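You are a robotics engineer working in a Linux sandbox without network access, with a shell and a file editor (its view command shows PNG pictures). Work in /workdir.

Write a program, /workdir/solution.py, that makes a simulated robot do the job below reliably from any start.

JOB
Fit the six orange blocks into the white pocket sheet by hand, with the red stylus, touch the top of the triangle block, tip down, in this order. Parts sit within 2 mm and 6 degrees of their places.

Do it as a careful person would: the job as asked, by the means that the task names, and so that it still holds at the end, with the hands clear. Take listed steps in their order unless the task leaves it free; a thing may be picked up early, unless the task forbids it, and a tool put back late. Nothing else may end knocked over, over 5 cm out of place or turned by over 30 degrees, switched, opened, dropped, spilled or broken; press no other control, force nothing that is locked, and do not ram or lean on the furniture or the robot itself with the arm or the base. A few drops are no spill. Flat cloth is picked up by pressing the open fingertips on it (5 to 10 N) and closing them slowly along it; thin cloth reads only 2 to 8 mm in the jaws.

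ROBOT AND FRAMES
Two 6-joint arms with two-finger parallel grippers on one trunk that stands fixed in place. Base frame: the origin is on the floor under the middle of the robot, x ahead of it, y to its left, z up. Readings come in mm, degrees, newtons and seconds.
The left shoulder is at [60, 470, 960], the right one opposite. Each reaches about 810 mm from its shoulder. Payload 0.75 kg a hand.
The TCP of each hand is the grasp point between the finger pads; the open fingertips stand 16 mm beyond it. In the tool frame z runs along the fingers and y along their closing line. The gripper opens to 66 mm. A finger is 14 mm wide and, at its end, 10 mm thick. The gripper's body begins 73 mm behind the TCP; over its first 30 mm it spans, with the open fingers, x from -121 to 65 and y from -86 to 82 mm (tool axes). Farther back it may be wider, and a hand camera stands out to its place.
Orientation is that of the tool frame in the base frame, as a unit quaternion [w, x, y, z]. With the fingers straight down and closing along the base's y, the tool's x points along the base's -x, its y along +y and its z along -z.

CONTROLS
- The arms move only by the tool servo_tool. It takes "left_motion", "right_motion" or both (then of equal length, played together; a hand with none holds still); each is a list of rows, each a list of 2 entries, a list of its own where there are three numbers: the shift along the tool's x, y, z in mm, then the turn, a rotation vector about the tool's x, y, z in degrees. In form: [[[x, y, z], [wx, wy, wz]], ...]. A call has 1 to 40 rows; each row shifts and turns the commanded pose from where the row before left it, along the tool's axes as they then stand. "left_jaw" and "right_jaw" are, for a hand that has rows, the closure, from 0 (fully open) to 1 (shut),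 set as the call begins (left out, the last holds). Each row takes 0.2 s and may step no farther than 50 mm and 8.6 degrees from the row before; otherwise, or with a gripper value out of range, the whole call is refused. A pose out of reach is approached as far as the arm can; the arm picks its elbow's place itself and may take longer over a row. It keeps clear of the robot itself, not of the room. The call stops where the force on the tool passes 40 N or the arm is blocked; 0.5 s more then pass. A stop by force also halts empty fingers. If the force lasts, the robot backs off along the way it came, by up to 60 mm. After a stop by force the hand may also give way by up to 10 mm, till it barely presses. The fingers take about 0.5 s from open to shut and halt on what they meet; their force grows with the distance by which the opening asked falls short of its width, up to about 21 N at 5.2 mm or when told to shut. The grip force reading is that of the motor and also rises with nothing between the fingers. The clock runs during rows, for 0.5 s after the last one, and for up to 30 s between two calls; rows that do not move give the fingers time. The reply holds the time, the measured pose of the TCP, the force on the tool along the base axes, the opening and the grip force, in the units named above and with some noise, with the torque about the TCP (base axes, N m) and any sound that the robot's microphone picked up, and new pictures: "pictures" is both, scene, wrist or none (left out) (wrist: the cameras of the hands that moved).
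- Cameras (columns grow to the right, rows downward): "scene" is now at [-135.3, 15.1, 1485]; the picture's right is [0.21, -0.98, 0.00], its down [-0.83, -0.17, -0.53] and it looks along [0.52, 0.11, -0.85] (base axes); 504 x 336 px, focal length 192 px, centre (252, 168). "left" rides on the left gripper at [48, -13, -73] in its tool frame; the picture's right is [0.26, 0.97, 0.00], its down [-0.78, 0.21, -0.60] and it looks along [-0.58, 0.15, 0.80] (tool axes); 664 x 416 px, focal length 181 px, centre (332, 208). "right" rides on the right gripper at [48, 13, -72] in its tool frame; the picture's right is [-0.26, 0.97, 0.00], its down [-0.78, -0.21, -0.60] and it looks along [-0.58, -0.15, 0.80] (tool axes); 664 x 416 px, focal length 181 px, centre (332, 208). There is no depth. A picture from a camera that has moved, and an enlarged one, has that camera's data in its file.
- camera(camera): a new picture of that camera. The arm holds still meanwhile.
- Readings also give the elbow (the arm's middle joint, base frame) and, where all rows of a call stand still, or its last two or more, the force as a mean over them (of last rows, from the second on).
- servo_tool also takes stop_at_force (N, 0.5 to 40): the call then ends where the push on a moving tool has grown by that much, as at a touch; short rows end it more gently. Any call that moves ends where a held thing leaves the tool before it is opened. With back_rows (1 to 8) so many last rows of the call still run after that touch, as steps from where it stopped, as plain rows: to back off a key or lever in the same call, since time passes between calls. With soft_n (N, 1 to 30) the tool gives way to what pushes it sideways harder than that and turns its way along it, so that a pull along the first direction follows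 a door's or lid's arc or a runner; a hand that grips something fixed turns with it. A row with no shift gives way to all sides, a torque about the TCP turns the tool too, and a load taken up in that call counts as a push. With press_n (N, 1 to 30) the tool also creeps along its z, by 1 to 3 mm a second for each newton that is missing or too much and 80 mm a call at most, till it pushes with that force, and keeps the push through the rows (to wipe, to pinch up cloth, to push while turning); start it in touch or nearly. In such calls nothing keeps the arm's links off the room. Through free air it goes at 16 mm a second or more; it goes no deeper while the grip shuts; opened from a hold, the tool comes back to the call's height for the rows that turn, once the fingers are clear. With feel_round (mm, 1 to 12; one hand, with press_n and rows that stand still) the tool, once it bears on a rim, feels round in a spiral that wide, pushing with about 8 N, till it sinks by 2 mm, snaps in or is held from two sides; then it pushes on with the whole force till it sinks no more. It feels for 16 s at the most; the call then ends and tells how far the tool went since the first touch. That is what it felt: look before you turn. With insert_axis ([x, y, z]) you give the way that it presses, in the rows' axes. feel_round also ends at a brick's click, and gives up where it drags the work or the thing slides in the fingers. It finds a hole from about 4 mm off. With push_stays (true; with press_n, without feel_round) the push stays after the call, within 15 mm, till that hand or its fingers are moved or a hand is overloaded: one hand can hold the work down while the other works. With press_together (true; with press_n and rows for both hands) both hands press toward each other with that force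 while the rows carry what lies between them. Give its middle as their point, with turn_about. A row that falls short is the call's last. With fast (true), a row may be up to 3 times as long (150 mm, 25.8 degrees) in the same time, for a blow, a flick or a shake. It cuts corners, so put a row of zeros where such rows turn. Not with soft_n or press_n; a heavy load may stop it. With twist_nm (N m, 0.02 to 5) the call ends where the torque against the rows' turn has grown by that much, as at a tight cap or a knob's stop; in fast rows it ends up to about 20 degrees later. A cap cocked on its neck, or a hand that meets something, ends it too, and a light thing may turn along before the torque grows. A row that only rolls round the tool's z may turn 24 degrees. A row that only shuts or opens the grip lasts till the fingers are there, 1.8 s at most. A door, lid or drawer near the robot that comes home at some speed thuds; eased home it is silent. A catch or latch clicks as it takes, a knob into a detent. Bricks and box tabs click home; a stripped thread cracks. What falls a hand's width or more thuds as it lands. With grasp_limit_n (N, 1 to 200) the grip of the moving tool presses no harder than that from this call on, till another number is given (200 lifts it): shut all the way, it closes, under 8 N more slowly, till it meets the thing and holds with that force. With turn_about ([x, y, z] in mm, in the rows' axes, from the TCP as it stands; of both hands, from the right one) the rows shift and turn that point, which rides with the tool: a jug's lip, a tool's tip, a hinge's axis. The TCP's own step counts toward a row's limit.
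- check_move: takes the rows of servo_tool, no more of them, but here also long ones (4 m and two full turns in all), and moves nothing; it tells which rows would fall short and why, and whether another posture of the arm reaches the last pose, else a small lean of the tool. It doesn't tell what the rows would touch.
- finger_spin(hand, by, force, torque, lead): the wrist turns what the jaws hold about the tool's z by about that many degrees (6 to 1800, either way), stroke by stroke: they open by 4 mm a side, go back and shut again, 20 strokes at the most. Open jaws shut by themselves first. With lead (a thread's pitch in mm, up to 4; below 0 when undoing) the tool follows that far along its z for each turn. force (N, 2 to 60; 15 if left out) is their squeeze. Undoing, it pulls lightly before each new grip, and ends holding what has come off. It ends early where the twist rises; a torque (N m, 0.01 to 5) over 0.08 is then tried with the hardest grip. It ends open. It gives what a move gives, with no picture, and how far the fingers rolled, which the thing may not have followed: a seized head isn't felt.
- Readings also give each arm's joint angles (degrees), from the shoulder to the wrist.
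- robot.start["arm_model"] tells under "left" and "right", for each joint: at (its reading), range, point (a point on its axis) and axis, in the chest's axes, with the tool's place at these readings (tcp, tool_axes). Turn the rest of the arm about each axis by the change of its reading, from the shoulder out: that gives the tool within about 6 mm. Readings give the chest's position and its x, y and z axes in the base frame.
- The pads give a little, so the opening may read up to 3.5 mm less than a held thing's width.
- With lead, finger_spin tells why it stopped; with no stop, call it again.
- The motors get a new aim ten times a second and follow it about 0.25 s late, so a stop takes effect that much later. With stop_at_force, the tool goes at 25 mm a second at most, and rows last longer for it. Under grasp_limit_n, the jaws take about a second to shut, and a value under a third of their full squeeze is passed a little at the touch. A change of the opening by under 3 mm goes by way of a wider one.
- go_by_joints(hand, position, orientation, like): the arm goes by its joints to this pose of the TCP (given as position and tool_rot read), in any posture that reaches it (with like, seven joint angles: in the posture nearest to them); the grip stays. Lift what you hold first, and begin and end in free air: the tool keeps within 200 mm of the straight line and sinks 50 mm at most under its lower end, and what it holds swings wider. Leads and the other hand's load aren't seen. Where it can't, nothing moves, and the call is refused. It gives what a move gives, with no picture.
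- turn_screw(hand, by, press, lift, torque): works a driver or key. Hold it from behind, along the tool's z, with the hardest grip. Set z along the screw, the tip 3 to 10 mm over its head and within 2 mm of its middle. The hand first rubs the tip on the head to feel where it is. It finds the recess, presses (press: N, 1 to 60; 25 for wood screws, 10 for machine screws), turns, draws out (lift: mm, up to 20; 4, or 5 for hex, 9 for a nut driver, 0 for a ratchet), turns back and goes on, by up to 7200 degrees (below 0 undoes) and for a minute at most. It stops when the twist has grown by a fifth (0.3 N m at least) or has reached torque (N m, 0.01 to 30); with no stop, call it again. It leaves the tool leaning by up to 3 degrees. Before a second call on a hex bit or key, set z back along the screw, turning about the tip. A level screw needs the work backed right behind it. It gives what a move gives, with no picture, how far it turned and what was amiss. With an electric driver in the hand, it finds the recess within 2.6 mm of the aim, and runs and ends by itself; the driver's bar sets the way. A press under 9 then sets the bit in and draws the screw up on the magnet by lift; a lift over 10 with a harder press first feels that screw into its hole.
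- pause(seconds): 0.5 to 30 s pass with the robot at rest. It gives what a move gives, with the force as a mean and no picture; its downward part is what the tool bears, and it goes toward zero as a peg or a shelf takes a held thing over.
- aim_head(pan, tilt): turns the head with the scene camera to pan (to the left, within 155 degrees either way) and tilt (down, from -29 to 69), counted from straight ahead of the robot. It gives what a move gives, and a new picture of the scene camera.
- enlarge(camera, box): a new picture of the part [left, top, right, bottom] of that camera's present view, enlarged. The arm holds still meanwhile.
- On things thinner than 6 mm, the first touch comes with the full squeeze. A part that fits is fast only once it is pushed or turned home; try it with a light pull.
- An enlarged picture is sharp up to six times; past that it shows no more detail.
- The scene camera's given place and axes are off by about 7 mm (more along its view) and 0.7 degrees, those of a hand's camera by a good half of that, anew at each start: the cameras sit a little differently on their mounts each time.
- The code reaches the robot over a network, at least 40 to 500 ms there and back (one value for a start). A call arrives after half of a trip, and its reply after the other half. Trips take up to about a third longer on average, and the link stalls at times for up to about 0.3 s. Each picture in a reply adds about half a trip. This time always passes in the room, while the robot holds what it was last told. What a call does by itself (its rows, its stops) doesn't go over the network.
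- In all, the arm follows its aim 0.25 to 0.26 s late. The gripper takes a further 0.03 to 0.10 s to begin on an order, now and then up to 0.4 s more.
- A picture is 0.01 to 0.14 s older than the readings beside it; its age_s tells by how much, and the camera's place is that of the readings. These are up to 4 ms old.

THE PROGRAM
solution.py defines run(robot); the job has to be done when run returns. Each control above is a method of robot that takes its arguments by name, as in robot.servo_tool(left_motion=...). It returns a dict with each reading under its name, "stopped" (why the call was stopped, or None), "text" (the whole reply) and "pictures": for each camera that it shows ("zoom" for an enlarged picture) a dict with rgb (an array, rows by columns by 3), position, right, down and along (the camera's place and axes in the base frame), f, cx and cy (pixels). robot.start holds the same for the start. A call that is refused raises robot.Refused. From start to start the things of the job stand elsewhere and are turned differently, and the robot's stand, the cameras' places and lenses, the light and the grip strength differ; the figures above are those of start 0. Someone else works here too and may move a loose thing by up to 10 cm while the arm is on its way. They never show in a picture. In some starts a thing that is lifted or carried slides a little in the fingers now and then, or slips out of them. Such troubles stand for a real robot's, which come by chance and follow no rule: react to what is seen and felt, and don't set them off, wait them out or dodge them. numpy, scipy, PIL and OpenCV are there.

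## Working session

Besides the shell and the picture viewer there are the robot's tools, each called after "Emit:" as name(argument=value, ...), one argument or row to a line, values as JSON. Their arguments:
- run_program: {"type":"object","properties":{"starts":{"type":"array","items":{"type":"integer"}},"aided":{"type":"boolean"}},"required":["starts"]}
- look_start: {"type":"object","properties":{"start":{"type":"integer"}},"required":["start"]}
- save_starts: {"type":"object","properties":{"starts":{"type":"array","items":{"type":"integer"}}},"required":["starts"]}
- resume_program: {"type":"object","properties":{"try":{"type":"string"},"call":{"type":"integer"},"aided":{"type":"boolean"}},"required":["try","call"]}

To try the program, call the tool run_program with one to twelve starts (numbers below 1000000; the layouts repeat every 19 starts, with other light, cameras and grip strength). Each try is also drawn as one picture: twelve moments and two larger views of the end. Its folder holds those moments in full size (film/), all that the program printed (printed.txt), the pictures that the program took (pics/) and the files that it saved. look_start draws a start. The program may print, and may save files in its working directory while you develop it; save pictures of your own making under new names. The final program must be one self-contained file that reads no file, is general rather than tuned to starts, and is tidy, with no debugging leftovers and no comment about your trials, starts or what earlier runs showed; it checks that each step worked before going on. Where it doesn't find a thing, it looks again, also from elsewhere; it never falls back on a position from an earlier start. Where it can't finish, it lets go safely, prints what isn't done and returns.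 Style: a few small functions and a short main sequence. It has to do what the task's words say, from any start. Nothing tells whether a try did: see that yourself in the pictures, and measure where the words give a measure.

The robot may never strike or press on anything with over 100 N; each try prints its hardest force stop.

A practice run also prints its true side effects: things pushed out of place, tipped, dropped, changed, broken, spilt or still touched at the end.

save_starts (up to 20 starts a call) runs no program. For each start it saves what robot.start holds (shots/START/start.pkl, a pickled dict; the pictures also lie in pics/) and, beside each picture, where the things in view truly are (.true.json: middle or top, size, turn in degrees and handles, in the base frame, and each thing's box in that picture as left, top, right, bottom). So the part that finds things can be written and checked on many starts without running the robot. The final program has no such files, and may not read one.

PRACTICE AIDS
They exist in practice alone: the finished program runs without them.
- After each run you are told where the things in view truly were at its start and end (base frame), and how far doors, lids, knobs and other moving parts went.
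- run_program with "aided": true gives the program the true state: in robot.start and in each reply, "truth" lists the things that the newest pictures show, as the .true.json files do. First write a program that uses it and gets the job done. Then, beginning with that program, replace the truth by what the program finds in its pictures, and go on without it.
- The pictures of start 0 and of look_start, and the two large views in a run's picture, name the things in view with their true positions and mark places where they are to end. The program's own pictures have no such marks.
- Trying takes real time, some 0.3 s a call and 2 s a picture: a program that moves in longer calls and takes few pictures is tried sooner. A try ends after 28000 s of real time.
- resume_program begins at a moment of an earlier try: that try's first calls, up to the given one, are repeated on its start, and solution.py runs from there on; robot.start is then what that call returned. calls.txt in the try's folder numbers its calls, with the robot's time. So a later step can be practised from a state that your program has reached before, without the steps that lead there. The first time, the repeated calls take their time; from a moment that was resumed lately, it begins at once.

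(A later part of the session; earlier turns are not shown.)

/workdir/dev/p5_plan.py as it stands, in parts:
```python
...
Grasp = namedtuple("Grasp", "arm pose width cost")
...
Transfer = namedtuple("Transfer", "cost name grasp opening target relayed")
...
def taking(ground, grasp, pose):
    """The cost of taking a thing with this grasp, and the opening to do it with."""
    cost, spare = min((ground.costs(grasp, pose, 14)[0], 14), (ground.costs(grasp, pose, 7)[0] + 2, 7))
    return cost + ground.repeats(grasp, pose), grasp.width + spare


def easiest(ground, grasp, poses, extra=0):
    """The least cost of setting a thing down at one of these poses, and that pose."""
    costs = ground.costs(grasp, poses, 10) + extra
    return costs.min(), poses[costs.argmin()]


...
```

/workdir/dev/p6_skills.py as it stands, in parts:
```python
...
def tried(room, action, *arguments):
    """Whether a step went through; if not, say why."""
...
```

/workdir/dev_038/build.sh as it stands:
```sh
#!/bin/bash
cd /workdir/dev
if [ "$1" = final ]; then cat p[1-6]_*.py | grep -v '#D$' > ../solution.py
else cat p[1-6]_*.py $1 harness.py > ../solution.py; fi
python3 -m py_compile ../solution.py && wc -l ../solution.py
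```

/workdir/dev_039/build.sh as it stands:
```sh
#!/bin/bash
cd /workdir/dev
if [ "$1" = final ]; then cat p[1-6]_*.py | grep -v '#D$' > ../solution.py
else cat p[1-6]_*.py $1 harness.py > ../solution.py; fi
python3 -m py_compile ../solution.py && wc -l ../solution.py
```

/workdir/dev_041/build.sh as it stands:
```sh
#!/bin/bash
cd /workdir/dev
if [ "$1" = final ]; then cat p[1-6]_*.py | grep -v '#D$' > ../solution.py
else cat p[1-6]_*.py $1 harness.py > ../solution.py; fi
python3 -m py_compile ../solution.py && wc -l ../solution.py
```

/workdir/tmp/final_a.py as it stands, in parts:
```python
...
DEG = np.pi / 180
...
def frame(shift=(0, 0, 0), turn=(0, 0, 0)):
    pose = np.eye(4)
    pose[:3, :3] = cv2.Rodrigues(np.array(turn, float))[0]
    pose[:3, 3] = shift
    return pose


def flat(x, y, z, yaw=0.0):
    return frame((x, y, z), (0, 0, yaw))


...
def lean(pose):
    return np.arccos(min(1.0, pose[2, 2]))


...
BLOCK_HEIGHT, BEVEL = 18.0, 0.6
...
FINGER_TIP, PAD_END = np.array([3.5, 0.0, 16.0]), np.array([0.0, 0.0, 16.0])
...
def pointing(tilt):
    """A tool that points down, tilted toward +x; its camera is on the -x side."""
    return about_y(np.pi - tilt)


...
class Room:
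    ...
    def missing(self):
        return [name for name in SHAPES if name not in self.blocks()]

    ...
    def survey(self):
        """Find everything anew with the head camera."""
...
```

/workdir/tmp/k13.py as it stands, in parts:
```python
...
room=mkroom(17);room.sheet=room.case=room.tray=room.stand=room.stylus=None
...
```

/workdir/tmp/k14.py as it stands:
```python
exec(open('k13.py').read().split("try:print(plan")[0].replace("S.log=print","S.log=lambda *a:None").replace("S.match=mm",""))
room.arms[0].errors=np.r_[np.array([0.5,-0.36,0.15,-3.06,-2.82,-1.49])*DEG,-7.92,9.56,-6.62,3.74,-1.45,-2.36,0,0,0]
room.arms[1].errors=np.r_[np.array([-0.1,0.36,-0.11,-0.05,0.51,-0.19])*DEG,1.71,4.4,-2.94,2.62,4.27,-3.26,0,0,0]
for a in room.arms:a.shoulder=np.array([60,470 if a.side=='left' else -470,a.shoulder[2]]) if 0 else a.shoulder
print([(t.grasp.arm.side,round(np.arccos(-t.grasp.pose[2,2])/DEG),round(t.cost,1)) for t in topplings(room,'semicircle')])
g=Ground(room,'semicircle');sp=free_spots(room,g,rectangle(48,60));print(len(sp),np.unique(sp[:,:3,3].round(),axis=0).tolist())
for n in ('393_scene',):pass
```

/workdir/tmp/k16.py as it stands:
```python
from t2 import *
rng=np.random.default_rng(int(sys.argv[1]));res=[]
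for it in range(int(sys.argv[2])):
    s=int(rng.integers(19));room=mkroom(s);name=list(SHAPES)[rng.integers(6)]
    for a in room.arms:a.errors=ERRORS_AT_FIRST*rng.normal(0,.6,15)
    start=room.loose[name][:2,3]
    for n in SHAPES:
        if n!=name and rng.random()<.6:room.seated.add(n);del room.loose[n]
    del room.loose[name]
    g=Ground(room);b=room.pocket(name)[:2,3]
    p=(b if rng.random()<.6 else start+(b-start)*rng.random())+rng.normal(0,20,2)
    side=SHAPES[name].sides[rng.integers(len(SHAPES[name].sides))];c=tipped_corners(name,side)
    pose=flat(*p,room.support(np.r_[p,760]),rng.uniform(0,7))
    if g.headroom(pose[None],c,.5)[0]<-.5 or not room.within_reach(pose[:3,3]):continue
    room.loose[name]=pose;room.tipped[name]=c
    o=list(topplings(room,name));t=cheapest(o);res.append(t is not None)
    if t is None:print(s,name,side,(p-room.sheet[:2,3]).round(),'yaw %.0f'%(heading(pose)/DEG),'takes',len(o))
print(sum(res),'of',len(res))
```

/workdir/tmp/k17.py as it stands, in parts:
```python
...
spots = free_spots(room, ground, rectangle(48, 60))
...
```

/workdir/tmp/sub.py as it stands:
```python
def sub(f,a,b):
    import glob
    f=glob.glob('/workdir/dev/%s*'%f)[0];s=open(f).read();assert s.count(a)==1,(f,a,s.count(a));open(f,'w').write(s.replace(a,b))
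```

```bash
cd /workdir; for s in 5 10; do echo == $s; grep -E "STAND|TRUTH|PLAN|TROUBLE|semicircle|pentagon [0-9]|gripped|pressed" runs/046_start$s/log.txt | grep -v -E "sits|survey|TRUTH pent" | cut -c1-130; done
```

```text
== 5
[8]   semicircle 0.91 [357.12 -10.54 762.78] yaw -72.8 lean 0.0  next 0.58
[8]   pentagon 0.85 [444.85 -29.38 762.64] yaw 45.6 lean 0.0  next 0.54
[31]   semicircle 0.91 [357.17 -10.52 762.71] yaw -72.8 lean 0.0  next 0.57
[31]   pentagon 0.86 [444.89 -29.38 762.6 ] yaw 45.7 lean 0.0  next 0.66
[32] STAND UP semicircle left 82.00000000000001 [368.99 181.25 789.41]
[35]   see semicircle 0.97 [-3.84 -0.24  0.9 ] [ 0.04  0.   -0.26]
[37]   see semicircle 0.92 [ 0.12 -0.44  0.28] [-0.11 -0.02 -0.07]
[40]   gripped gap 42.0 of 43.6 [-0.96  0.53 -1.63]
[41]   held semicircle 0.77 gap 42.0 [-0.98 -0.53  0.42 -0.01 -0.    0.58]
[45]   held semicircle 0.86 gap 42.0 [-0.1   0.09 -0.48  0.   -0.   -0.08]
[47]   pressed 3 [ 1.37 -2.06 -0.23 -0.12  0.03  0.57]
[58]   pentagon 0.90 [443.65 -28.35 762.63] yaw 45.6 lean 0.0  next 0.67
[58]   semicircle 0.88 [366.8  179.29 770.66] yaw -35.8 lean 5.7 TIPPED next 0.38
[59] TRUTH semicircle block [374. 177. 773.] [762.0, 784.0]
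[59] PLAN semicircle left cost 0.2 tilt 0 [492.31 336.49 767.89] relay
[63]   see semicircle 1.00 [-0.45  0.48 -2.48] [ 0.12 -0.03 -3.45]
[65]   see semicircle 0.96 [ 0.39 -0.54  0.25] [-0.04  0.01 -0.02]
[68]   gripped gap 16.8 of 18.0 [ 0.75 -0.24 -0.28]
[69]   held semicircle 1.00 gap 16.8 [0.72 0.67 0.06 0.11 0.01 0.15]
[73]   held semicircle 1.00 gap 16.8 [-0.15  0.19  0.1   1.15 -0.15  0.41]
[75]   pressed 3 [ 4.48  0.32 -1.15  0.15 -0.67  0.28]
[86]   pentagon 0.90 [443.67 -28.35 762.6 ] yaw 45.6 lean 0.0  next 0.65
[86]   semicircle 0.84 [499.84 339.45 757.91] yaw 131.6 lean 0.0 TIPPED next 0.45
[87] TRUTH semicircle block [508. 336. 761.] [750.0, 772.0]
[87] PLAN semicircle left cost 0.3 tilt 0 [479.68 300.74 767.89] relay
[91]   see semicircle 0.92 [-3.02 -3.77 -2.32] [ 0.08  0.   -1.05]
[93]   see semicircle 0.96 [ 0.51 -0.26  0.04] [ 0.16 -0.01 -0.09]
[96]   gripped gap 17.2 of 18.0 [ 0.18  0.91 -0.71]
[97]   held semicircle 1.00 gap 17.2 [ 0.21 -1.02  0.12 -0.14  0.   -0.4 ]
[101]   held semicircle 1.00 gap 17.2 [ 0.11 -0.02  0.12 -0.14  0.04  0.46]
[103]   pressed 3 [-0.82 -1.4  -0.95 -0.12 -0.02  0.06]
[114]   semicircle 0.96 [475.36 318.49 758.14] yaw 11.1 lean 4.0  next 0.59
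[114]   pentagon 0.89 [443.63 -28.34 762.64] yaw 45.6 lean 0.0  next 0.68
[115] TRUTH semicircle block [484. 317. 759.] [750.0, 768.0]
[115] STAND UP pentagon right 87.99999999999999 [368.99 181.25 793.04]
[118]   see pentagon 1.00 [ 0.13  1.35 -0.47] [-0.03 -0.03  0.15]
[120]   see pentagon 1.00 [ 0.43  0.22 -0.26] [-0.05 -0.07 -0.07]
[123]   gripped gap 36.8 of 38.0 [-0.68  0.84 -0.25]
[124]   held pentagon 1.00 gap 36.8 [ 0.24  0.94 -0.35 -0.02 -0.01  0.47]
[128]   held pentagon 0.95 gap 36.8 [ 0.14  0.02 -0.49 -0.05 -0.02 -0.17]
[130]   pressed 3 [ 0.41 -1.6   1.22 -0.1   0.07  0.14]
[142]   semicircle 0.97 [475.38 318.49 758.11] yaw 11.2 lean 3.9  next 0.58
[142]   pentagon 0.87 [358.63 175.08 769.82] yaw 132.1 lean 0.1 TIPPED next 0.52
[143] TRUTH semicircle block [484. 317. 759.] [750.0, 768.0]
[143] PLAN pentagon left cost 0.3 tilt 0 [419.66 300.17 767.89] relay
[146]   see pentagon 1.00 [ 1.7  -0.34  1.15] [-0.09  0.09 -1.84]
[148]   see pentagon 1.00 [-0.24 -0.08  0.54] [-0.05  0.08  0.01]
[151]   gripped gap 17.2 of 18.0 [ 0.63  1.74 -0.88]
[152]   held pentagon 1.00 gap 17.2 [ 1.09 -0.14  0.46  2.81 -0.24 -0.12]
[156]   held pentagon 1.00 gap 16.8 [ 1.83 -1.94 -2.07 -3.43 -2.91 -0.04]
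[158]   pressed 3 [-1.6  -0.71 -2.7  -0.03 -0.02 -0.2 ]
[169]   semicircle 0.96 [474.93 318.34 758.61] yaw 11.2 lean 4.2  next 0.59
[169]   pentagon 0.85 [418.79 317.44 757.67] yaw 10.2 lean 0.0  next 0.62
[170] TRUTH semicircle block [484. 317. 759.] [750.0, 768.0]
[170] STAND UP semicircle left 89.99999999999994 [369.65 111.26 789.63]
[173]   see semicircle 0.96 [-0.17 -1.28  0.03] [-0.01  0.01 -0.96]
[175]   see semicircle 0.96 [-0.01 -0.33  0.45] [-0.   -0.01  0.02]
[178]   gripped gap 42.2 of 43.6 [2.95 0.8  1.26]
[179]   held semicircle 0.88 gap 42.2 [ 2.73  1.73 -0.05 -0.    0.    0.65]
[184]   held semicircle 0.95 gap 42.2 [-0.04  0.05 -0.37  0.   -0.   -0.34]
[186]   pressed 3 [ 0.37 -4.3   0.27 -0.37 -0.06 -0.05]
[198]   pentagon 0.88 [418.76 317.45 757.64] yaw 10.0 lean 0.0  next 0.62
[198]   semicircle 0.84 [363.95 104.28 769.67] yaw 141.8 lean 0.1 TIPPED next 0.38
[199] TRUTH semicircle block [370. 103. 773.] [762.0, 784.0]
[199] PLAN pentagon left cost 0.1 tilt 0 [411.98  76.66 765.11] 
[202]   see pentagon 1.00 [-1.07  1.86 -1.59] [ 0.04 -0.02  1.18]
[204]   see pentagon 1.00 [ 0.01 -0.33  0.25] [ 0.04 -0.06 -0.02]
[207]   gripped gap 36.4 of 38.0 [-1.28  1.43 -2.24]
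[208]   held pentagon 0.98 gap 36.4 [0.96 0.29 0.13 0.04 0.02 0.05]
[213]   held pentagon 1.00 gap 36.4 [-0.11  0.03  0.09  0.03 -0.02  0.04]
[216]   held pentagon 1.00 gap 36.4 [-0.02  0.03  0.02  0.02  0.01  0.01]
[219]   pressed 2.5 [-0.17  0.37 -0.25  0.13 -0.02 -0.19]
[229]   semicircle 0.85 [365.64 106.75 769.86] yaw 141.8 lean 0.1 TIPPED next 0.38
[230] TRUTH semicircle block [372. 105. 773.] [762.0, 784.0]
[230] PLAN semicircle left cost 0.2 tilt 0 [481.34 304.11 767.89] relay
[234]   see semicircle 0.98 [-0.71 -0.24  0.26] [-0.14  0.01 -1.16]
[236]   see semicircle 0.99 [-0.09 -0.05  0.18] [ 0.06  0.   -0.11]
[239]   gripped gap 17.0 of 18.0 [-0.17  0.18  1.01]
[240]   held semicircle 0.97 gap 17.0 [-0.08 -0.39  0.08 -0.09  0.03 -1.25]
[245]   held semicircle 1.00 gap 16.9 [ 0.26  0.1  -0.03 -0.06  0.03  1.18]
[247]   pressed 3 [-0.84 -2.69 -2.64  0.13  0.08  0.11]
[258]   semicircle 0.97 [478.48 320.45 758.55] yaw 11.6 lean 4.1  next 0.59
[259] TRUTH semicircle block [487. 319. 759.] [750.0, 768.0]
[259] STAND UP semicircle left 89.99999999999994 [527.04 186.24 789.63]
[262]   see semicircle 0.98 [-0.09 -1.45 -1.1 ] [-0.01  0.01 -0.97]
[264]   see semicircle 0.91 [-0.13 -0.16  0.58] [ 0.   -0.    0.03]
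[268]   gripped gap 42.0 of 43.6 [ 2.77 -0.68  0.34]
[269]   held semicircle 0.88 gap 42.0 [2.72 0.54 0.49 0.01 0.01 1.01]
[274]   held semicircle 0.93 gap 42.0 [ 0.07 -0.1   0.52 -0.01  0.01 -0.01]
[276]   pressed 3 [-1.08 -2.38  0.35 -0.16 -0.07 -0.37]
[287]   semicircle 0.89 [512.65 189.75 769.99] yaw -162.3 lean 4.4 TIPPED next 0.48
[288] TRUTH semicircle block [532. 191. 773.] [762.0, 784.0]
[288] PLAN semicircle left cost 0.4 tilt 0 [481.33 304.12 767.89] relay
[292]   see semicircle 0.55 [ 5.31  1.67 -0.38] [-0.    0.    1.49]
[292] TROUBLE the semicircle block is not where it was seen
[301]   semicircle 0.89 [512.64 189.75 770.  ] yaw -162.3 lean 4.4 TIPPED next 0.47
[302] TRUTH semicircle block [532. 191. 773.] [762.0, 784.0]
[302] PLAN semicircle left cost 0.8 tilt 0 [493.84 339.92 767.89] relay
[306]   see semicircle 0.54 [13.87  1.81 -0.87] [0.17 0.   1.89]
[306] TROUBLE the semicircle block is not where it was seen
[315]   semicircle 0.89 [512.64 189.76 769.99] yaw -162.3 lean 4.4 TIPPED next 0.48
[316] TRUTH semicircle block [532. 191. 773.] [762.0, 784.0]
[316] PLAN semicircle left cost 2.6 tilt 16 [473.72 304.03 767.89] relay
[320]   see semicircle 0.63 [ 6.08  1.64 -7.55] [-0.01 -0.16  1.35]
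[323]   see semicircle 0.48 [-0.12 -0.1   0.67] [-0.04 -0.05 -0.02]
[323] TROUBLE the semicircle block is not where it was seen
[333]   semicircle 0.89 [512.65 189.76 770.  ] yaw -162.3 lean 4.4 TIPPED next 0.48
[334] TRUTH semicircle block [532. 191. 773.] [762.0, 784.0]
[334] CANNOT STAND pentagon
[334] CANNOT STAND semicircle
== 10
[9]   semicircle 0.96 [265.15 -25.39 757.87] yaw -76.6 lean 0.0  next 0.6
[9]   pentagon 0.79 [335.02 -23.45 757.86] yaw 50.8 lean 0.0  next 0.66
[33]   semicircle 1.00 [265.07 -25.37 757.99] yaw -76.5 lean 0.0  next 0.63
[33]   pentagon 0.79 [334.97 -23.46 757.94] yaw 50.8 lean 0.0  next 0.65
[34] STAND UP semicircle left 89.99999999999994 [429.5  174.51 785.27]
[37]   see semicircle 0.91 [ 0.03 -1.6   1.33] [ 0.   -0.01 -0.08]
[39]   see semicircle 0.91 [ 0.26  0.12 -0.42] [ 0.01 -0.01  0.03]
[42]   gripped gap 41.9 of 43.6 [-0.47  0.71 -1.27]
[43]   held semicircle 0.83 gap 41.9 [-1.06 -0.09  0.35  0.01 -0.01 -1.16]
[47]   held semicircle 0.66 gap 41.9 [ 0.05 -0.05 -0.61  0.   -0.    0.52]
[49]   pressed 3 [ 0.23 -2.84 -0.19  0.08 -0.   -0.13]
[60]   semicircle 0.88 [424.97 179.15 766.43] yaw 18.1 lean 4.1 TIPPED next 0.44
[60]   pentagon 0.81 [334.85 -23.44 758.13] yaw 50.8 lean 0.0  next 0.63
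[61] TRUTH semicircle block [429. 185. 773.] [762.0, 784.0]
[61] PLAN pentagon left cost 0.1 tilt 0 [314.29  70.83 760.74] 
[64]   see pentagon 0.89 [ 1.03 -2.11  1.57] [-0.97  0.99 -0.61]
[66]   see pentagon 0.80 [0.1  0.04 0.03] [ 0.   -0.11 -0.05]
[69]   gripped gap 36.7 of 38.0 [ 0.55 -0.47 -0.19]
[70]   held pentagon 0.82 gap 36.7 [ 0.24 -0.2  -0.22 -0.03  0.04 -0.  ]
[74]   held pentagon 0.89 gap 36.7 [ 0.15  0.15 -0.4   0.04 -0.04  0.06]
[77]   held pentagon 0.98 gap 36.7 [ 0.05  0.2   0.25  0.02 -0.06  0.02]
[80]   pressed 2.5 [-0.4  -1.15  3.04 -0.18  0.12 -0.23]
[83]   held pentagon 0.98 gap 36.7 [-0.   -0.07 -0.08  0.02 -0.03  0.07]
[85]   pressed 2.5 [-0.35 -0.23 -1.34 -0.16 -0.02 -0.01]
[94]   semicircle 0.87 [414.54 175.25 765.5 ] yaw -162.4 lean 5.2 TIPPED next 0.43
[95] TRUTH semicircle block [429. 185. 773.] [762.0, 784.0]
[95] PLAN semicircle left cost 0.5 tilt 0 [386.65 292.94 763.53] relay
[99]   see semicircle 0.58 [ 5.13  4.15 -2.14] [-0.15  0.    0.81]
[99] TROUBLE the semicircle block is not where it was seen
[108]   semicircle 0.87 [414.52 175.23 765.49] yaw 17.7 lean 5.3 TIPPED next 0.43
[109] TRUTH semicircle block [429. 185. 773.] [762.0, 784.0]
[109] PLAN semicircle left cost 0.9 tilt 0 [386.65 292.94 763.53] relay
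[113]   see semicircle 0.56 [11.3   5.62 -1.61] [-0.02 -0.    1.28]
[113] TROUBLE the semicircle block is not where it was seen
[122]   semicircle 0.87 [414.53 175.25 765.5 ] yaw -162.4 lean 5.3 TIPPED next 0.43
[123] TRUTH semicircle block [429. 185. 773.] [762.0, 784.0]
[123] CANNOT STAND pentagon
[123] STAND UP semicircle left 82.00000000000001 [429.67 174.07 785.05]
[127]   see semicircle 0.43 [10.73  5.09  0.15] [0.03 0.   1.23]
[127] TROUBLE the semicircle block is not where it was seen
[136]   semicircle 0.87 [414.53 175.24 765.49] yaw -162.4 lean 5.2 TIPPED next 0.43
[137] TRUTH semicircle block [429. 185. 773.] [762.0, 784.0]
[137] PLAN semicircle left cost 2.7 tilt 16 [403.71 321.82 763.53] relay
[141]   see semicircle 0.53 [ 8.63  4.34 -1.84] [-0.01  0.    1.43]
[141] TROUBLE the semicircle block is not where it was seen
[150]   semicircle 0.87 [414.1  175.1  765.98] yaw -162.4 lean 5.5 TIPPED next 0.43
[151] TRUTH semicircle block [429. 185. 773.] [762.0, 784.0]
[151] PLAN square left cost 2.7 tilt 16 [316.02 210.2  760.74] 
[159]   gripped gap 32.9 of 34.0 [0.39 0.57 0.23]
[170]   pressed 2.5 [ 0.74  1.3  -0.46  0.11 -0.11  0.04]
[179]   semicircle 0.87 [425.27 178.66 766.12] yaw 17.7 lean 4.0 TIPPED next 0.4
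[180] TRUTH semicircle block [429. 185. 773.] [762.0, 784.0]
[180] PLAN semicircle left cost 0.5 tilt 0 [399.63 328.62 763.53] relay
[184]   see semicircle 0.93 [ 2.61  3.55 -0.09] [ 0.14 -0.02  1.12]
[186]   see semicircle 0.96 [ 0.08 -0.1   0.62] [ 0.09 -0.04  0.05]
[189]   gripped gap 16.8 of 18.0 [-0.53  1.22 -0.52]
[190]   held semicircle 0.94 gap 16.8 [ 0.03  1.79 -0.44  0.06 -0.04 -0.06]
[194]   held semicircle 1.00 gap 16.8 [ 0.09 -0.01 -0.07  0.15 -0.08  0.12]
[196]   pressed 3 [ 1.64 -1.36 -1.72 -0.12 -0.26  0.38]
[207]   semicircle 0.81 [398.36 327.22 753.65] yaw -52.0 lean 0.0 TIPPED next 0.47
[208] TRUTH semicircle block [399. 332. 761.] [750.0, 772.0]
[208] CANNOT STAND semicircle
[208] CANNOT STAND pentagon
[208] CANNOT STAND semicircle
```

```bash
cd /workdir; for s in 12 17; do echo == $s; grep -E "STAND|TRUTH|PLAN|TROUBLE|LAG|semicircle|pentagon [0-9].*TIPP|gripped|pressed" runs/046_start$s/log.txt | grep -v -E "sits|survey|TRUTH pent|held semicircle (0.[6-9]|1)|see semicircle (0.[7-9]|1)|gripped|see pent|held pent" | cut -c1-130; done
```

```text
== 12
[8]   semicircle 1.00 [407.54  11.28 755.96] yaw 83.7 lean 0.0  next 0.41
[31]   semicircle 1.00 [407.64  11.28 755.83] yaw 83.6 lean 0.0  next 0.41
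[32] STAND UP semicircle left 89.99999999999994 [370.23 228.93 782.67]
[48]   pressed 3 [ 1.75 -2.57  0.5  -0.41 -0.09  0.48]
[59]   semicircle 0.85 [364.45 223.02 763.52] yaw 142.0 lean 5.1 TIPPED next 0.37
[60] TRUTH semicircle block [370. 223. 773.] [762.0, 784.0]
[60] PLAN semicircle left cost 0.2 tilt 0 [488.72 350.43 760.93] relay
[76]   pressed 3 [-0.42 -1.61 -2.35 -0.09  0.04 -0.08]
[87]   semicircle 0.90 [490.48 348.74 751.44] yaw -150.6 lean 3.7 TIPPED next 0.52
[88] TRUTH semicircle block [498. 350. 761.] [750.0, 772.0]
[88] PLAN semicircle left cost 0.4 tilt 0 [488.7  350.43 760.93] relay
[104]   pressed 3 [-0.89 -1.96 -2.37 -0.02 -0.01  0.08]
[115]   semicircle 0.90 [489.99 349.78 751.87] yaw -150.5 lean 3.7 TIPPED next 0.52
[116] TRUTH semicircle block [498. 351. 761.] [750.0, 772.0]
[116] PLAN diamond left cost 0.6 tilt 0 [484.09 264.37 758.14] 
[137]   pressed 2.5 [ 0.42  1.33 -0.95  0.05 -0.03 -0.26]
[146]   semicircle 0.90 [490.01 349.78 751.87] yaw -150.5 lean 3.7 TIPPED next 0.52
[147] TRUTH semicircle block [498. 351. 761.] [750.0, 772.0]
[147] STAND UP pentagon left 87.99999999999999 [370.23 228.93 786.08]
[159] LAG [ 40.13   0.92  24.67 -70.93  35.98  33.52] [-45.7   45.57  78.79   0.78  34.74 113.36]
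[160] TROUBLE the left arm fell short: stopped in row 14 (left hand): the held thing left the tool; the commanded pose is now the 
[169]   semicircle 0.90 [490.01 349.79 751.88] yaw -150.5 lean 3.6 TIPPED next 0.73
[170] TRUTH semicircle block [498. 351. 761.] [750.0, 772.0]
[170] PLAN semicircle left cost 0.9 tilt 0 [494.39 383.49 760.93] relay
[186]   pressed 3 [ 1.98 -0.68 -1.34  0.12 -0.37  0.05]
[197]   semicircle 0.79 [483.97 372.47 751.19] yaw 131.7 lean 0.0  next 0.63
[198] TRUTH semicircle block [490. 372. 759.] [750.0, 768.0]
[198] STAND UP semicircle left 89.99999999999994 [370.23 228.93 782.67]
[213]   pressed 3 [-0.22 -3.38  0.49 -0.1  -0.16 -0.14]
[224]   semicircle 0.87 [374.74 238.3  763.55] yaw -16.7 lean 4.9 TIPPED next 0.4
[225] TRUTH semicircle block [381. 239. 773.] [762.0, 784.0]
[225] PLAN semicircle left cost 0.3 tilt 0 [494.38 383.49 760.93] relay
[242]   pressed 3 [ 0.5  -2.17 -2.31 -0.02  0.13  0.1 ]
[253]   semicircle 0.79 [496.99 388.07 751.05] yaw 131.1 lean 0.0 TIPPED next 0.47
[254] TRUTH semicircle block [504. 388. 761.] [750.0, 772.0]
[254] PLAN semicircle left cost 0.4 tilt 0 [481.56 347.81 760.93] relay
[270]   pressed 3 [-0.59 -1.28 -2.53  0.04  0.04 -0.1 ]
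[281]   semicircle 0.87 [482.13 344.79 751.76] yaw 11.1 lean 4.4 TIPPED next 0.42
[282] TRUTH semicircle block [490. 345. 761.] [750.0, 772.0]
[282] PLAN semicircle left cost 0.3 tilt 0 [494.39 383.49 760.93] relay
[298]   pressed 3 [ 1.23 -2.18 -2.67 -0.02  0.    0.06]
[309]   semicircle 0.79 [484.13 374.81 751.62] yaw 134.8 lean 0.0  next 0.77
[310] TRUTH semicircle block [489. 375. 759.] [750.0, 768.0]
[310] STAND UP semicircle left 89.99999999999994 [370.5  158.93 782.67]
[328]   pressed 3 [ 0.7  -3.03 -0.11  0.01  0.09  0.22]
[339]   semicircle 0.86 [364.64 150.73 763.56] yaw -35.8 lean 4.3 TIPPED next 0.37
[340] TRUTH semicircle block [370. 151. 773.] [762.0, 784.0]
[340] PLAN semicircle left cost 0.2 tilt 0 [494.4  383.49 760.93] relay
[357]   pressed 3 [ 2.64 -1.33 -1.85 -0.07 -0.43  0.19]
[368]   semicircle 0.85 [501.88 384.89 750.87] yaw -50.5 lean 0.0 TIPPED next 0.49
[369] TRUTH semicircle block [508. 385. 761.] [750.0, 772.0]
[369] PLAN semicircle left cost 0.9 tilt 0 [488.71 350.44 760.93] relay
[385]   pressed 3 [-4.67 -0.2  -1.44  0.05  0.8  -0.24]
[396]   semicircle 0.90 [491.97 351.08 751.89] yaw 30.1 lean 3.7 TIPPED next 0.73
[397] TRUTH semicircle block [500. 352. 761.] [750.0, 772.0]
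[397] PLAN semicircle left cost 2.6 tilt 16 [481.4  390.93 760.93] relay
[413]   pressed 3 [ 0.99 -2.79 -1.51 -0.29 -0.19 -0.04]
[424]   semicircle 0.85 [481.12 394.78 751.49] yaw 173.2 lean 5.4 TIPPED next 0.39
[425] TRUTH semicircle block [488. 395. 761.] [750.0, 772.0]
[425] STAND UP pentagon left 88.0 [370.51 158.93 786.08]
[441]   pressed 3 [-0.07 -0.93  0.93 -0.14  0.2   0.02]
[453]   semicircle 0.85 [481.24 394.81 751.42] yaw 172.9 lean 5.3 TIPPED next 0.39
[453]   pentagon 0.75 [365.71 150.92 763.09] yaw -19.4 lean 0.1 TIPPED next 0.38
[454] TRUTH semicircle block [488. 395. 761.] [750.0, 772.0]
[454] PLAN semicircle left cost 0.2 tilt 0 [488.82 350.8  760.93] relay
[470]   pressed 3 [-1.95 -3.15 -2.02 -0.48  0.31  0.11]
[482]   semicircle 0.85 [482.95 366.51 750.96] yaw 30.8 lean 0.1  next 0.59
[482]   pentagon 0.75 [365.69 150.92 763.1 ] yaw -19.4 lean 0.2 TIPPED next 0.39
[483] TRUTH semicircle block [489. 368. 759.] [750.0, 768.0]
[483] PLAN pentagon left cost 0.4 tilt 0 [434.55 383.68 760.93] relay
[498]   pressed 3 [ 3.65 -1.43 -2.13 -0.05 -0.66  0.12]
[509]   semicircle 0.95 [483.53 366.66 750.99] yaw 29.6 lean 0.1  next 0.59
[510] TRUTH semicircle block [489. 368. 759.] [750.0, 768.0]
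[510] STAND UP semicircle left 89.99999999999994 [370.42 159.41 782.66]
[525] LAG [-40.67  10.5   -7.92 280.2   29.74 -23.84] [ -25.51   25.99  128.67 -175.52   16.76 -130.98]
[526] TROUBLE the left arm fell short: out of reach
[538]   semicircle 0.77 [439.99 296.95 763.52] yaw 50.9 lean 0.1 TIPPED next 0.39
[539] TRUTH semicircle block [446. 298. 773.] [762.0, 784.0]
[539] PLAN pentagon left cost 0.1 tilt 0 [412.51 124.53 758.14] 
[559]   pressed 2.5 [ 0.98  0.76 -0.79 -0.16 -0.13  0.37]
[568]   semicircle 0.76 [440.09 297.04 763.51] yaw -129.0 lean 0.1 TIPPED next 0.38
[569] TRUTH semicircle block [446. 298. 773.] [762.0, 784.0]
[569] PLAN semicircle left cost 0.6 tilt 0 [488.81 350.79 760.93] relay
[586]   pressed 3 [-1.73 -1.03 -1.75  0.11  0.2  -0.26]
[597]   semicircle 0.88 [487.41 355.91 751.96] yaw -152.1 lean 3.8 TIPPED next 0.52
[598] TRUTH semicircle block [495. 357. 761.] [750.0, 772.0]
[598] PLAN semicircle left cost 2.7 tilt 16 [498.38 377.26 760.93] relay
[614]   pressed 3 [-0.08 -1.28 -2.79 -0.05  0.28  0.13]
[625]   semicircle 0.83 [485.07 375.64 751.29] yaw 109.8 lean 0.0  next 0.57
[626] TRUTH semicircle block [490. 375. 759.] [750.0, 768.0]
== 17
[8]   semicircle 1.00 [378.87 -87.9  754.55] yaw -89.5 lean 8.0  next 0.64
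[31]   semicircle 0.93 [378.27 -87.67 753.94] yaw -87.7 lean 0.0  next 0.64
[32] STAND UP semicircle right 82.00000000000001 [426.   105.54 785.24]
[45] TROUBLE the right arm does not reach there
[53]   semicircle 0.75 [415.6  104.35 766.2 ] yaw 100.5 lean 0.0 TIPPED next 0.51
[54] TRUTH semicircle block [416. 108. 773.] [762.0, 784.0]
[54] PLAN semicircle left cost 0.3 tilt 0 [545.3  296.36 763.72] relay
[70]   pressed 3 [-2.74 -0.96 -1.93  0.3   0.42 -0.33]
[80]   semicircle 0.97 [540.39 309.38 754.39] yaw 28.8 lean 3.6  next 0.6
[81] TRUTH semicircle block [540. 316. 759.] [750.0, 768.0]
[81] STAND UP pentagon left 89.99999999999991 [426.13 175.54 791.9 ]
[98]   pressed 3 [ 0.08 -2.2   1.02 -0.52 -0.18 -0.16]
[108]   semicircle 0.97 [539.87 309.11 754.89] yaw 29.1 lean 3.8  next 0.59
[108]   pentagon 0.87 [438.31 179.08 766.42] yaw -43.8 lean 1.8 TIPPED next 0.49
[109] TRUTH semicircle block [540. 316. 759.] [750.0, 768.0]
[109] PLAN pentagon left cost 0.2 tilt 0 [491.16 329.49 763.72] relay
[124]   pressed 3 [-0.23 -0.38 -2.26  0.23  0.04  0.07]
[134]   semicircle 0.97 [540.52 309.39 754.43] yaw 28.3 lean 3.4  next 0.6
[135] TRUTH semicircle block [540. 316. 759.] [750.0, 768.0]
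[135] STAND UP semicircle left 89.99999999999994 [426.13 175.54 785.45]
[151]   pressed 3 [-0.47 -3.12  0.76  0.04  0.11  0.18]
[161]   semicircle 0.83 [421.51 165.46 766.05] yaw 140.2 lean 0.0 TIPPED next 0.42
[162] TRUTH semicircle block [422. 170. 773.] [762.0, 784.0]
[162] PLAN pentagon left cost 0.2 tilt 0 [467.94  70.47 760.93] 
[181]   pressed 2.5 [-0.13 -0.11 -0.1  -0.02  0.15  0.13]
[189]   semicircle 0.82 [421.59 165.47 766.03] yaw 140.2 lean 0.0 TIPPED next 0.44
[190] TRUTH semicircle block [422. 170. 773.] [762.0, 784.0]
[190] PLAN semicircle left cost 0.1 tilt 0 [545.33 296.37 763.72] relay
[206]   pressed 3 [-1.07 -1.8  -3.09  0.04  0.26 -0.09]
[216]   semicircle 0.95 [538.74 308.59 754.37] yaw 28.9 lean 3.8  next 0.6
[217] TRUTH semicircle block [538. 315. 759.] [750.0, 768.0]
[217] STAND UP semicircle left 89.99999999999994 [582.14 175.27 785.46]
[233]   pressed 3 [-1.23 -1.68 -0.2   0.01 -0.11 -0.33]
[243]   semicircle 0.89 [579.5  182.02 766.74] yaw -162.9 lean 4.5 TIPPED next 0.52
[244] TRUTH semicircle block [581. 188. 773.] [762.0, 784.0]
[244] PLAN semicircle left cost 1.1 tilt 8 [538.16 293.79 763.72] relay
[260]   pressed 3 [-1.66 -1.42 -1.95  0.09  0.19 -0.3 ]
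[270]   semicircle 0.88 [539.2  289.82 754.66] yaw -170.1 lean 4.4 TIPPED next 0.52
[271] TRUTH semicircle block [540. 294. 761.] [750.0, 772.0]
[271] PLAN semicircle left cost 0.2 tilt 0 [545.31 296.38 763.72] relay
[287]   pressed 3 [-0.24 -1.44 -2.12 -0.04  0.17  0.02]
[297]   semicircle 0.89 [535.46 284.93 754.51] yaw 27.7 lean 4.5 TIPPED next 0.52
[298] TRUTH semicircle block [548. 296. 761.] [750.0, 772.0]
[298] PLAN semicircle left cost 0.3 tilt 0 [554.98 322.82 763.72] relay
[302]   see semicircle 0.60 [ 8.09  2.31 -1.12] [0.17 0.   2.27]
[304]   see semicircle 0.61 [0.36 0.41 2.87] [ 2.12 -2.56 -0.3 ]
[308]   held semicircle 0.45 gap 16.9 [  3.4    0.24 -14.55  -0.05   0.11   2.79]
[308] TROUBLE the semicircle is not in the fingers
[312]   pressed 1 [ 0.22  0.49  0.17 -0.02 -0.09  0.37]
[321]   semicircle 0.87 [548.09 290.01 754.62] yaw 27.7 lean 5.1 TIPPED next 0.52
[322] TRUTH semicircle block [549. 296. 761.] [750.0, 772.0]
[322] CANNOT STAND pentagon
[322] STAND UP semicircle left 89.99999999999994 [582.13 175.28 785.46]
[331] TROUBLE the fingers did not close as planned
[339]   semicircle 0.90 [526.04 281.29 754.66] yaw -156.0 lean 4.6 TIPPED next 0.52
[340] TRUTH semicircle block [539. 292. 761.] [750.0, 772.0]
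[340] PLAN semicircle left cost 0.3 tilt 0 [545.31 296.38 763.72] relay
[344]   see semicircle 0.58 [8.58 2.18 1.2 ] [-1.4   1.91 -0.46]
[344] TROUBLE the semicircle block is not where it was seen
[352]   semicircle 0.90 [538.02 286.4  754.65] yaw -156.4 lean 3.6 TIPPED next 0.52
[353] TRUTH semicircle block [539. 292. 761.] [750.0, 772.0]
[353] PLAN semicircle left cost 0.8 tilt 0 [554.98 322.82 763.72] relay
[369]   pressed 3 [ 0.38 -2.25 -2.78  0.02  0.07 -0.03]
[379]   semicircle 0.79 [561.87 325.   754.21] yaw 109.0 lean 0.0 TIPPED next 0.61
[380] TRUTH semicircle block [562. 330. 761.] [750.0, 772.0]
[380] PLAN semicircle left cost 0.4 tilt 0 [545.3  296.38 763.72] relay
[396]   pressed 3 [-0.15 -1.33 -1.8  -0.04  0.04 -0.28]
[406]   semicircle 0.89 [534.06 288.19 754.45] yaw 27.5 lean 4.5 TIPPED next 0.51
[407] TRUTH semicircle block [547. 299. 761.] [750.0, 772.0]
```

```bash
cd /workdir; cp -r dev dev_046; cd tmp; python3 - <<'E'
from sub import sub
sub('p5','''# A block that stands on a side is set down like this: leaning so far on one edge that it falls flat.
LEANING = frame((0, 15, 3), (40 * DEG, 0, 0)) @ flat(0, BLOCK_HEIGHT / 2, 0)
''','''# A block that stands on a side is set down leaning on one edge by so many degrees, to fall flat.
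TOPPLING_SLANTS = (51, 47, 42)
''')
sub('p5','''    for arm, flip, tilt in itertools.product(room.arms, (0, np.pi), range(-16, 41, 8)):
        pose = flat(*top - [0, 0, 7], flip) @ pointing(tilt * DEG) @ frame(-PAD_END)
        grasp = Grasp(arm, pose, BLOCK_HEIGHT, (tilt / 16) ** 2)
        cost, opening = taking(ground, grasp, room.loose[name])
        if cost < np.inf and len(spots):
            rest, target = easiest(ground, grasp, spots @ LEANING, spots[:, 2, 3] - room.table)
            yield Transfer(cost + rest, name, grasp, opening, target, True)
''','''    for arm, flip, tilt in itertools.product(room.arms, (0, np.pi), range(-16, 41, 8)):
        pose = flat(*top - [0, 0, 7], flip) @ pointing(tilt * DEG) @ frame(-PAD_END)
        grasp = Grasp(arm, pose, BLOCK_HEIGHT, (tilt / 16) ** 2)
        cost, opening = taking(ground, grasp, room.loose[name])
        for slant in TOPPLING_SLANTS if cost < np.inf and len(spots) else ():
            leaning = frame((0, 15, 4), (slant * DEG, 0, 0)) @ flat(0, BLOCK_HEIGHT / 2, 0)
            rest, target = easiest(ground, grasp, spots @ leaning, spots[:, 2, 3] - room.table)
            yield Transfer(cost + rest + TOPPLING_SLANTS[0] - slant, name, grasp, opening, target, True)
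''')
sub('p6','''def look_round(room):
    """Survey the table with the head; look with the hands for what that does not show well."""
    room.survey()
''','''def look_at_tipped(room, name):
    """From the head, a block may look alike on two of its sides; a hand's camera tells them apart."""
    pose, corners = room.loose.pop(name), room.tipped.pop(name)
    tried(room, look_out, room, pose[:3, 3], 150)
    if name in room.missing():
        room.loose[name], room.tipped[name] = pose, corners


def look_round(room):
    """Survey the table with the head; look with the hands for what that does not show well."""
    room.survey()
    for name in list(room.tipped):
        look_at_tipped(room, name)
''')
sub('p6','''transfer.target[:3, 3], "relay" * transfer.relayed)  #D''','''transfer.target[:3, 3], "relay" * transfer.relayed, "lean %.0f" % (lean(transfer.target) / DEG))  #D''')
E
cd ..; dev/build.sh t_tip2.py; cd tmp; python3 k14.py | tail -2; sed -i 's/t=cheapest(o);res.append(t is not None)/t=cheapest(o);res.append(t is not None);L.append(t and round(lean(t.target)\/DEG))/; s/res=\[\]/res=[];L=[]/' k16.py; echo 'import collections;print(collections.Counter(L))' >> k16.py; time python3 k16.py 1 300
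```

```text
1601 ../solution.py
[('left', 24, np.float64(inf)), ('left', 24, np.float64(12.3)), ('left', 24, np.float64(17.3)), ('left', 32, np.float64(inf)), ('left', 32, np.float64(inf)), ('left', 32, np.float64(19.6)), ('left', 40, np.float64(inf)), ('left', 40, np.float64(inf)), ('left', 40, np.float64(27.5)), ('right', 40, np.float64(inf)), ('right', 40, np.float64(inf)), ('right', 40, np.float64(27.5))]
98 [[476.0, 323.0, 745.0], [480.0, -59.0, 749.0], [481.0, -91.0, 749.0], [482.0, -123.0, 749.0], [536.0, 324.0, 745.0], [585.0, 114.0, 757.0]]
2 semicircle 270 [ 66. -71.] yaw 42 takes 0
244 of 245
Counter({51: 238, 47: 5, None: 1, 42: 1})
real	2m3.789s
user	2m2.912s
sys	0m1.044s
```

Emit:
run_program(
  starts=[5,10,12,17],
  aided=true,
)

```text
start 5: the program ran to its end; ended at 527 s after 306 calls; force stops 0; side effects: none; picture: runs/047_start5/film.png
truly, at the start (base frame, mm): square block middle [446.0, -95.0, 763.0], turned -88.0 degrees; triangle block middle [515.0, -235.0, 759.0], turned 89.0 degrees; semicircle block middle [364.0, -11.0, 763.0], turned -73.0 degrees; pentagon block middle [452.0, -32.0, 763.0], turned -99.0 degrees; diamond block middle [376.0, -91.0, 763.0], turned -10.0 degrees; trapezoid block middle [562.0, -142.0, 759.0], turned 172.0 degrees; red stylus middle [575.0, -42.0, 808.0], turned -89.0 degrees; block tray middle [411.0, -93.0, 754.0], turned -94.0 degrees; pocket sheet middle [455.0, 145.0, 756.0], turned -90.0 degrees; power switch middle [623.0, -123.0, 805.0], turned to 12.0 degrees (shut -12.0, open 12.0); right latch lever middle [621.0, -45.0, 822.0], turned to -0.0 degrees (shut 0.0, open 110.0); stylus stand middle [575.0, -42.0, 772.0], turned -89.0 degrees; carrying handle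 middle [619.0, 115.0, 789.0], turned to -0.0 degrees (shut 0.0, open 90.0); stop button rim middle [689.0, -146.0, 854.0], turned to -0.0 degrees (shut 0.0, open 50.0); emergency stop button middle [689.0, -146.0, 854.0], slid to -0.0 (shut 0.0, open 4.0)
truly, at the end (base frame, mm): square block middle [446.0, -95.0, 763.0], turned -88.0 degrees; triangle block middle [378.0, -32.0, 763.0], turned 167.0 degrees; semicircle block middle [585.0, 246.0, 761.0], turned -11.0 degrees; pentagon block middle [421.0, 73.0, 765.0], turned -142.0 degrees; diamond block middle [492.0, 215.0, 765.0], turned -38.0 degrees; trapezoid block middle [562.0, -142.0, 759.0], turned 172.0 degrees; red stylus middle [575.0, -42.0, 808.0], turned -89.0 degrees; left latch lever middle [621.0, 275.0, 822.0], turned to -0.0 degrees (shut 0.0, open 110.0); left latch loop middle [621.0, 275.0, 809.0], turned to 0.0 degrees (shut 0.0, open 170.0); touch pointer middle [635.0, -575.0, 755.0], turned -90.0 degrees; pocket sheet middle [455.0, 145.0, 756.0], turned -90.0 degrees
truly, parts that move: power switch turns from -12 (shut) to 12 (open) degrees: 12 at the start, 12 to 12 on the way, 12 at the end; right latch lever turns from 0 (shut) to 110 (open) degrees: -0 at the start, -0 to -0 on the way, -0 at the end; carrying handle turns from 0 (shut) to 90 (open) degrees: -0 at the start, -0 to -0 on the way, -0 at the end; stop button rim turns from 0 (shut) to 50 (open) degrees: -0 at the start, -0 to -0 on the way, -0 at the end; emergency stop button slides from 0 (shut) to 4 (open) mm: -0 at the start, -0 to -0 on the way, -0 at the end; left latch lever turns from 0 (shut) to 110 (open) degrees: -0 at the start, -0 to -0 on the way, -0 at the end; right latch loop turns from 0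 (shut) to 170 (open) degrees: 0 at the start, 0 to 0 on the way, 0 at the end; left latch loop turns from 0 (shut) to 170 (open) degrees: 0 at the start, 0 to 0 on the way, 0 at the end
Trouble: the semicircle block is not where it was seen
Trouble: the left arm fell short: stopped in row 19 (left hand): the held thing left the tool; the commanded pose is now the measured one
real time 469 s, calls 306, pictures 134

start 10: the program ran to its end; ended at 478 s after 274 calls; force stops 0; side effects: none; picture: runs/047_start10/film.png
truly, at the start (base frame, mm): square block middle [343.0, -83.0, 763.0], turned -82.0 degrees; triangle block middle [266.0, -272.0, 759.0], turned 46.0 degrees; semicircle block middle [272.0, -22.0, 763.0], turned -76.0 degrees; pentagon block middle [342.0, -19.0, 763.0], turned -93.0 degrees; diamond block middle [253.0, -137.0, 763.0], turned 79.0 degrees; trapezoid block middle [432.0, -195.0, 759.0], turned 128.0 degrees; red stylus middle [478.0, -82.0, 808.0], turned -93.0 degrees; stop button rim middle [589.0, -146.0, 854.0], turned to -0.0 degrees (shut 0.0, open 50.0); power switch middle [523.0, -123.0, 805.0], turned to 12.0 degrees (shut -12.0, open 12.0); pocket sheet middle [355.0, 145.0, 756.0], turned -90.0 degrees; capture key middle [586.0, -319.0, 776.0], slid to -0.0 (shut 0.0, open 3.0); carrying handle middle [519.0, 115.0, 789.0], turned to -0.0 degrees (shut 0.0, open 90.0); teach key middle [586.0, -353.0, 776.0], slid to -0.0 (shut 0.0, open 3.0); keypad cord middle [582.0, -250.0, 760.0]; right latch lever middle [521.0, -45.0, 822.0], turned to -0.0 degrees (shut 0.0, open 110.0); calibrate key middle [586.0, -387.0, 776.0], slid to -0.0 (shut 0.0, open 3.0)
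truly, at the end (base frame, mm): square block middle [343.0, -83.0, 763.0], turned -82.0 degrees; triangle block middle [266.0, -272.0, 759.0], turned 46.0 degrees; semicircle block middle [330.0, 326.0, 759.0], turned -70.0 degrees; pentagon block middle [321.0, 76.0, 765.0], turned -70.0 degrees; diamond block middle [253.0, -137.0, 763.0], turned 79.0 degrees; trapezoid block middle [432.0, -195.0, 759.0], turned 128.0 degrees; red stylus middle [478.0, -82.0, 808.0], turned -93.0 degrees; left latch lever middle [521.0, 275.0, 822.0], turned to -0.0 degrees (shut 0.0, open 110.0); left latch loop middle [521.0, 275.0, 809.0], turned to 0.0 degrees (shut 0.0, open 170.0); touch pointer middle [535.0, -575.0, 755.0], turned -90.0 degrees; save key middle [586.0, -421.0, 776.0], slid to -0.0 (shut 0.0, open 3.0); calibrate key middle [586.0, -387.0, 776.0], slid to -0.0 (shut 0.0, open 3.0); memory stick middle [594.0, -473.0, 754.0], turned -82.0 degrees; vision keypad middle [600.0, -370.0, 762.0], turned -90.0 degrees; pocket sheet middle [355.0, 145.0, 756.0], turned -90.0 degrees; keypad cord middle [582.0, -250.0, 760.0]
truly, parts that move: stop button rim turns from 0 (shut) to 50 (open) degrees: -0 at the start, -0 to -0 on the way, -0 at the end; power switch turns from -12 (shut) to 12 (open) degrees: 12 at the start, 12 to 12 on the way, 12 at the end; capture key slides from 0 (shut) to 3 (open) mm: -0 at the start, -0 to -0 on the way, -0 at the end; carrying handle turns from 0 (shut) to 90 (open) degrees: -0 at the start, -0 to -0 on the way, -0 at the end; teach key slides from 0 (shut) to 3 (open) mm: -0 at the start, -0 to -0 on the way, -0 at the end; right latch lever turns from 0 (shut) to 110 (open) degrees: -0 at the start, -0 to -0 on the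 way, -0 at the end; calibrate key slides from 0 (shut) to 3 (open) mm: -0 at the start, -0 to -0 on the way, -0 at the end; right latch loop turns from 0 (shut) to 170 (open) degrees: 0 at the start, 0 to 0 on the way, 0 at the end
Trouble: the left arm fell short: out of reach
Trouble: the left arm fell short: stopped in row 3 (left hand): the held thing left the tool; the commanded pose is now the measured one
Trouble: the left arm fell short: out of reach
real time 411 s, calls 274, pictures 115

start 12: the program ran to its end; ended at 1071 s after 682 calls; force stops 0; side effects: none; picture: runs/047_start12/film.png
truly, at the start (base frame, mm): square block middle [465.0, -45.0, 763.0], turned -84.0 degrees; triangle block middle [325.0, -140.0, 759.0], turned 9.0 degrees; semicircle block middle [412.0, 12.0, 763.0], turned 83.0 degrees; pentagon block middle [467.0, 19.0, 763.0], turned -95.0 degrees; diamond block middle [333.0, -26.0, 759.0], turned 38.0 degrees; trapezoid block middle [463.0, -165.0, 759.0], turned 39.0 degrees; red stylus middle [562.0, 12.0, 808.0], turned -96.0 degrees; block tray middle [430.0, -45.0, 754.0], turned -90.0 degrees; stylus stand middle [562.0, 12.0, 772.0], turned -96.0 degrees; power switch middle [623.0, -73.0, 805.0], turned to 12.0 degrees (shut -12.0, open 12.0); right latch lever middle [621.0, 5.0, 822.0], turned to -0.0 degrees (shut 0.0, open 110.0); right latch loop middle [621.0, 5.0, 809.0], turned to 0.0 degrees (shut 0.0, open 170.0); stop button rim middle [689.0, -96.0, 854.0], turned to -0.0 degrees (shut 0.0, open 50.0); emergency stop button middle [689.0, -96.0, 854.0], slid to -0.0 (shut 0.0, open 4.0); pocket sheet middle [455.0, 195.0, 756.0], turned -90.0 degrees; keypad cord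 middle [682.0, -200.0, 760.0]
truly, at the end (base frame, mm): square block middle [465.0, -45.0, 763.0], turned -84.0 degrees; triangle block middle [325.0, -140.0, 759.0], turned 9.0 degrees; semicircle block middle [447.0, 378.0, 761.0], turned 110.0 degrees; pentagon block middle [421.0, 125.0, 765.0], turned -70.0 degrees; diamond block middle [491.0, 265.0, 765.0], turned -38.0 degrees; trapezoid block middle [463.0, -165.0, 759.0], turned 39.0 degrees; red stylus middle [562.0, 12.0, 808.0], turned -96.0 degrees; left latch lever middle [621.0, 325.0, 822.0], turned to -0.0 degrees (shut 0.0, open 110.0); left latch loop middle [621.0, 325.0, 809.0], turned to 0.0 degrees (shut 0.0, open 170.0); pocket sheet middle [455.0, 195.0, 756.0], turned -90.0 degrees; touch pointer middle [635.0, -525.0, 755.0], turned -90.0 degrees
truly, parts that move: power switch turns from -12 (shut) to 12 (open) degrees: 12 at the start, 12 to 12 on the way, 12 at the end; right latch lever turns from 0 (shut) to 110 (open) degrees: -0 at the start, -0 to -0 on the way, -0 at the end; right latch loop turns from 0 (shut) to 170 (open) degrees: 0 at the start, 0 to 0 on the way, 0 at the end; stop button rim turns from 0 (shut) to 50 (open) degrees: -0 at the start, -0 to -0 on the way, -0 at the end; emergency stop button slides from 0 (shut) to 4 (open) mm: -0 at the start, -0 to -0 on the way, -0 at the end; left latch lever turns from 0 (shut) to 110 (open) degrees: -0 at the start, -0 to -0 on the way, -0 at the end; carrying handle turns from 0 (shut) to 90 (open) degrees: -0 at the start, -0 to -0 on the way, -0 at the end; left latch loop turns from 0 (shut) to 170 (open) degrees: 0 at the start, 0 to 0 on the way, 0 at the end
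Trouble: the left arm fell short: stopped in row 17 (left hand): the held thing left the tool; the commanded pose is now the measured one
Trouble: the fingers did not close as planned
real time 983 s, calls 682, pictures 280

start 17: the program ran to its end; ended at 984 s after 549 calls; force stops 0; side effects: none; picture: runs/047_start17/film.png
truly, at the start (base frame, mm): square block middle [515.0, -95.0, 763.0], turned -84.0 degrees; triangle block middle [496.0, -256.0, 759.0], turned -47.0 degrees; semicircle block middle [380.0, -83.0, 759.0], turned -88.0 degrees; pentagon block middle [517.0, -31.0, 763.0], turned -95.0 degrees; diamond block middle [466.0, -99.0, 763.0], turned -96.0 degrees; trapezoid block middle [624.0, -142.0, 759.0], turned -146.0 degrees; red stylus middle [598.0, -77.0, 808.0], turned -94.0 degrees; block tray middle [480.0, -95.0, 754.0], turned -90.0 degrees; pocket sheet middle [505.0, 145.0, 756.0], turned -90.0 degrees; stylus stand middle [599.0, -77.0, 772.0], turned -94.0 degrees; power switch middle [673.0, -123.0, 805.0], turned to 12.0 degrees (shut -12.0, open 12.0); right latch lever middle [671.0, -45.0, 822.0], turned to -0.0 degrees (shut 0.0, open 110.0)
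truly, at the end (base frame, mm): square block middle [515.0, -95.0, 763.0], turned -84.0 degrees; triangle block middle [496.0, -256.0, 759.0], turned -47.0 degrees; semicircle block middle [500.0, 330.0, 761.0], turned 110.0 degrees; pentagon block middle [469.0, 77.0, 765.0], turned 2.0 degrees; diamond block middle [466.0, -99.0, 763.0], turned -96.0 degrees; trapezoid block middle [624.0, -142.0, 759.0], turned -146.0 degrees; red stylus middle [598.0, -77.0, 808.0], turned -94.0 degrees
truly, parts that move: power switch turns from -12 (shut) to 12 (open) degrees: 12 at the start, 12 to 12 on the way, 12 at the end; right latch lever turns from 0 (shut) to 110 (open) degrees: -0 at the start, -0 to -0 on the way, -0 at the end; right latch loop turns from 0 (shut) to 170 (open) degrees: 0 at the start, 0 to 0 on the way, 0 at the end; left latch lever turns from 0 (shut) to 110 (open) degrees: -0 at the start, -0 to -0 on the way, -0 at the end; carrying handle turns from 0 (shut) to 90 (open) degrees: -0 at the start, -0 to -0 on the way, -0 at the end; stop button rim turns from 0 (shut) to 50 (open) degrees: -0 at the start, -0 to -0 on the way, -0 at the end; left latch loop turns from 0 (shut) to 170 (open) degrees: 0 at the start, 0 to 0 on the way, 0 at the end; emergency stop button slides from 0 (shut) to 4 (open) mm: -0 at the start, -0 to -0 on the way, -0 at the end
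Trouble: the fingers did not close as planned
Trouble: the semicircle is not in the fingers
Trouble: the fingers did not close as planned
real time 831 s, calls 549, pictures 219
```

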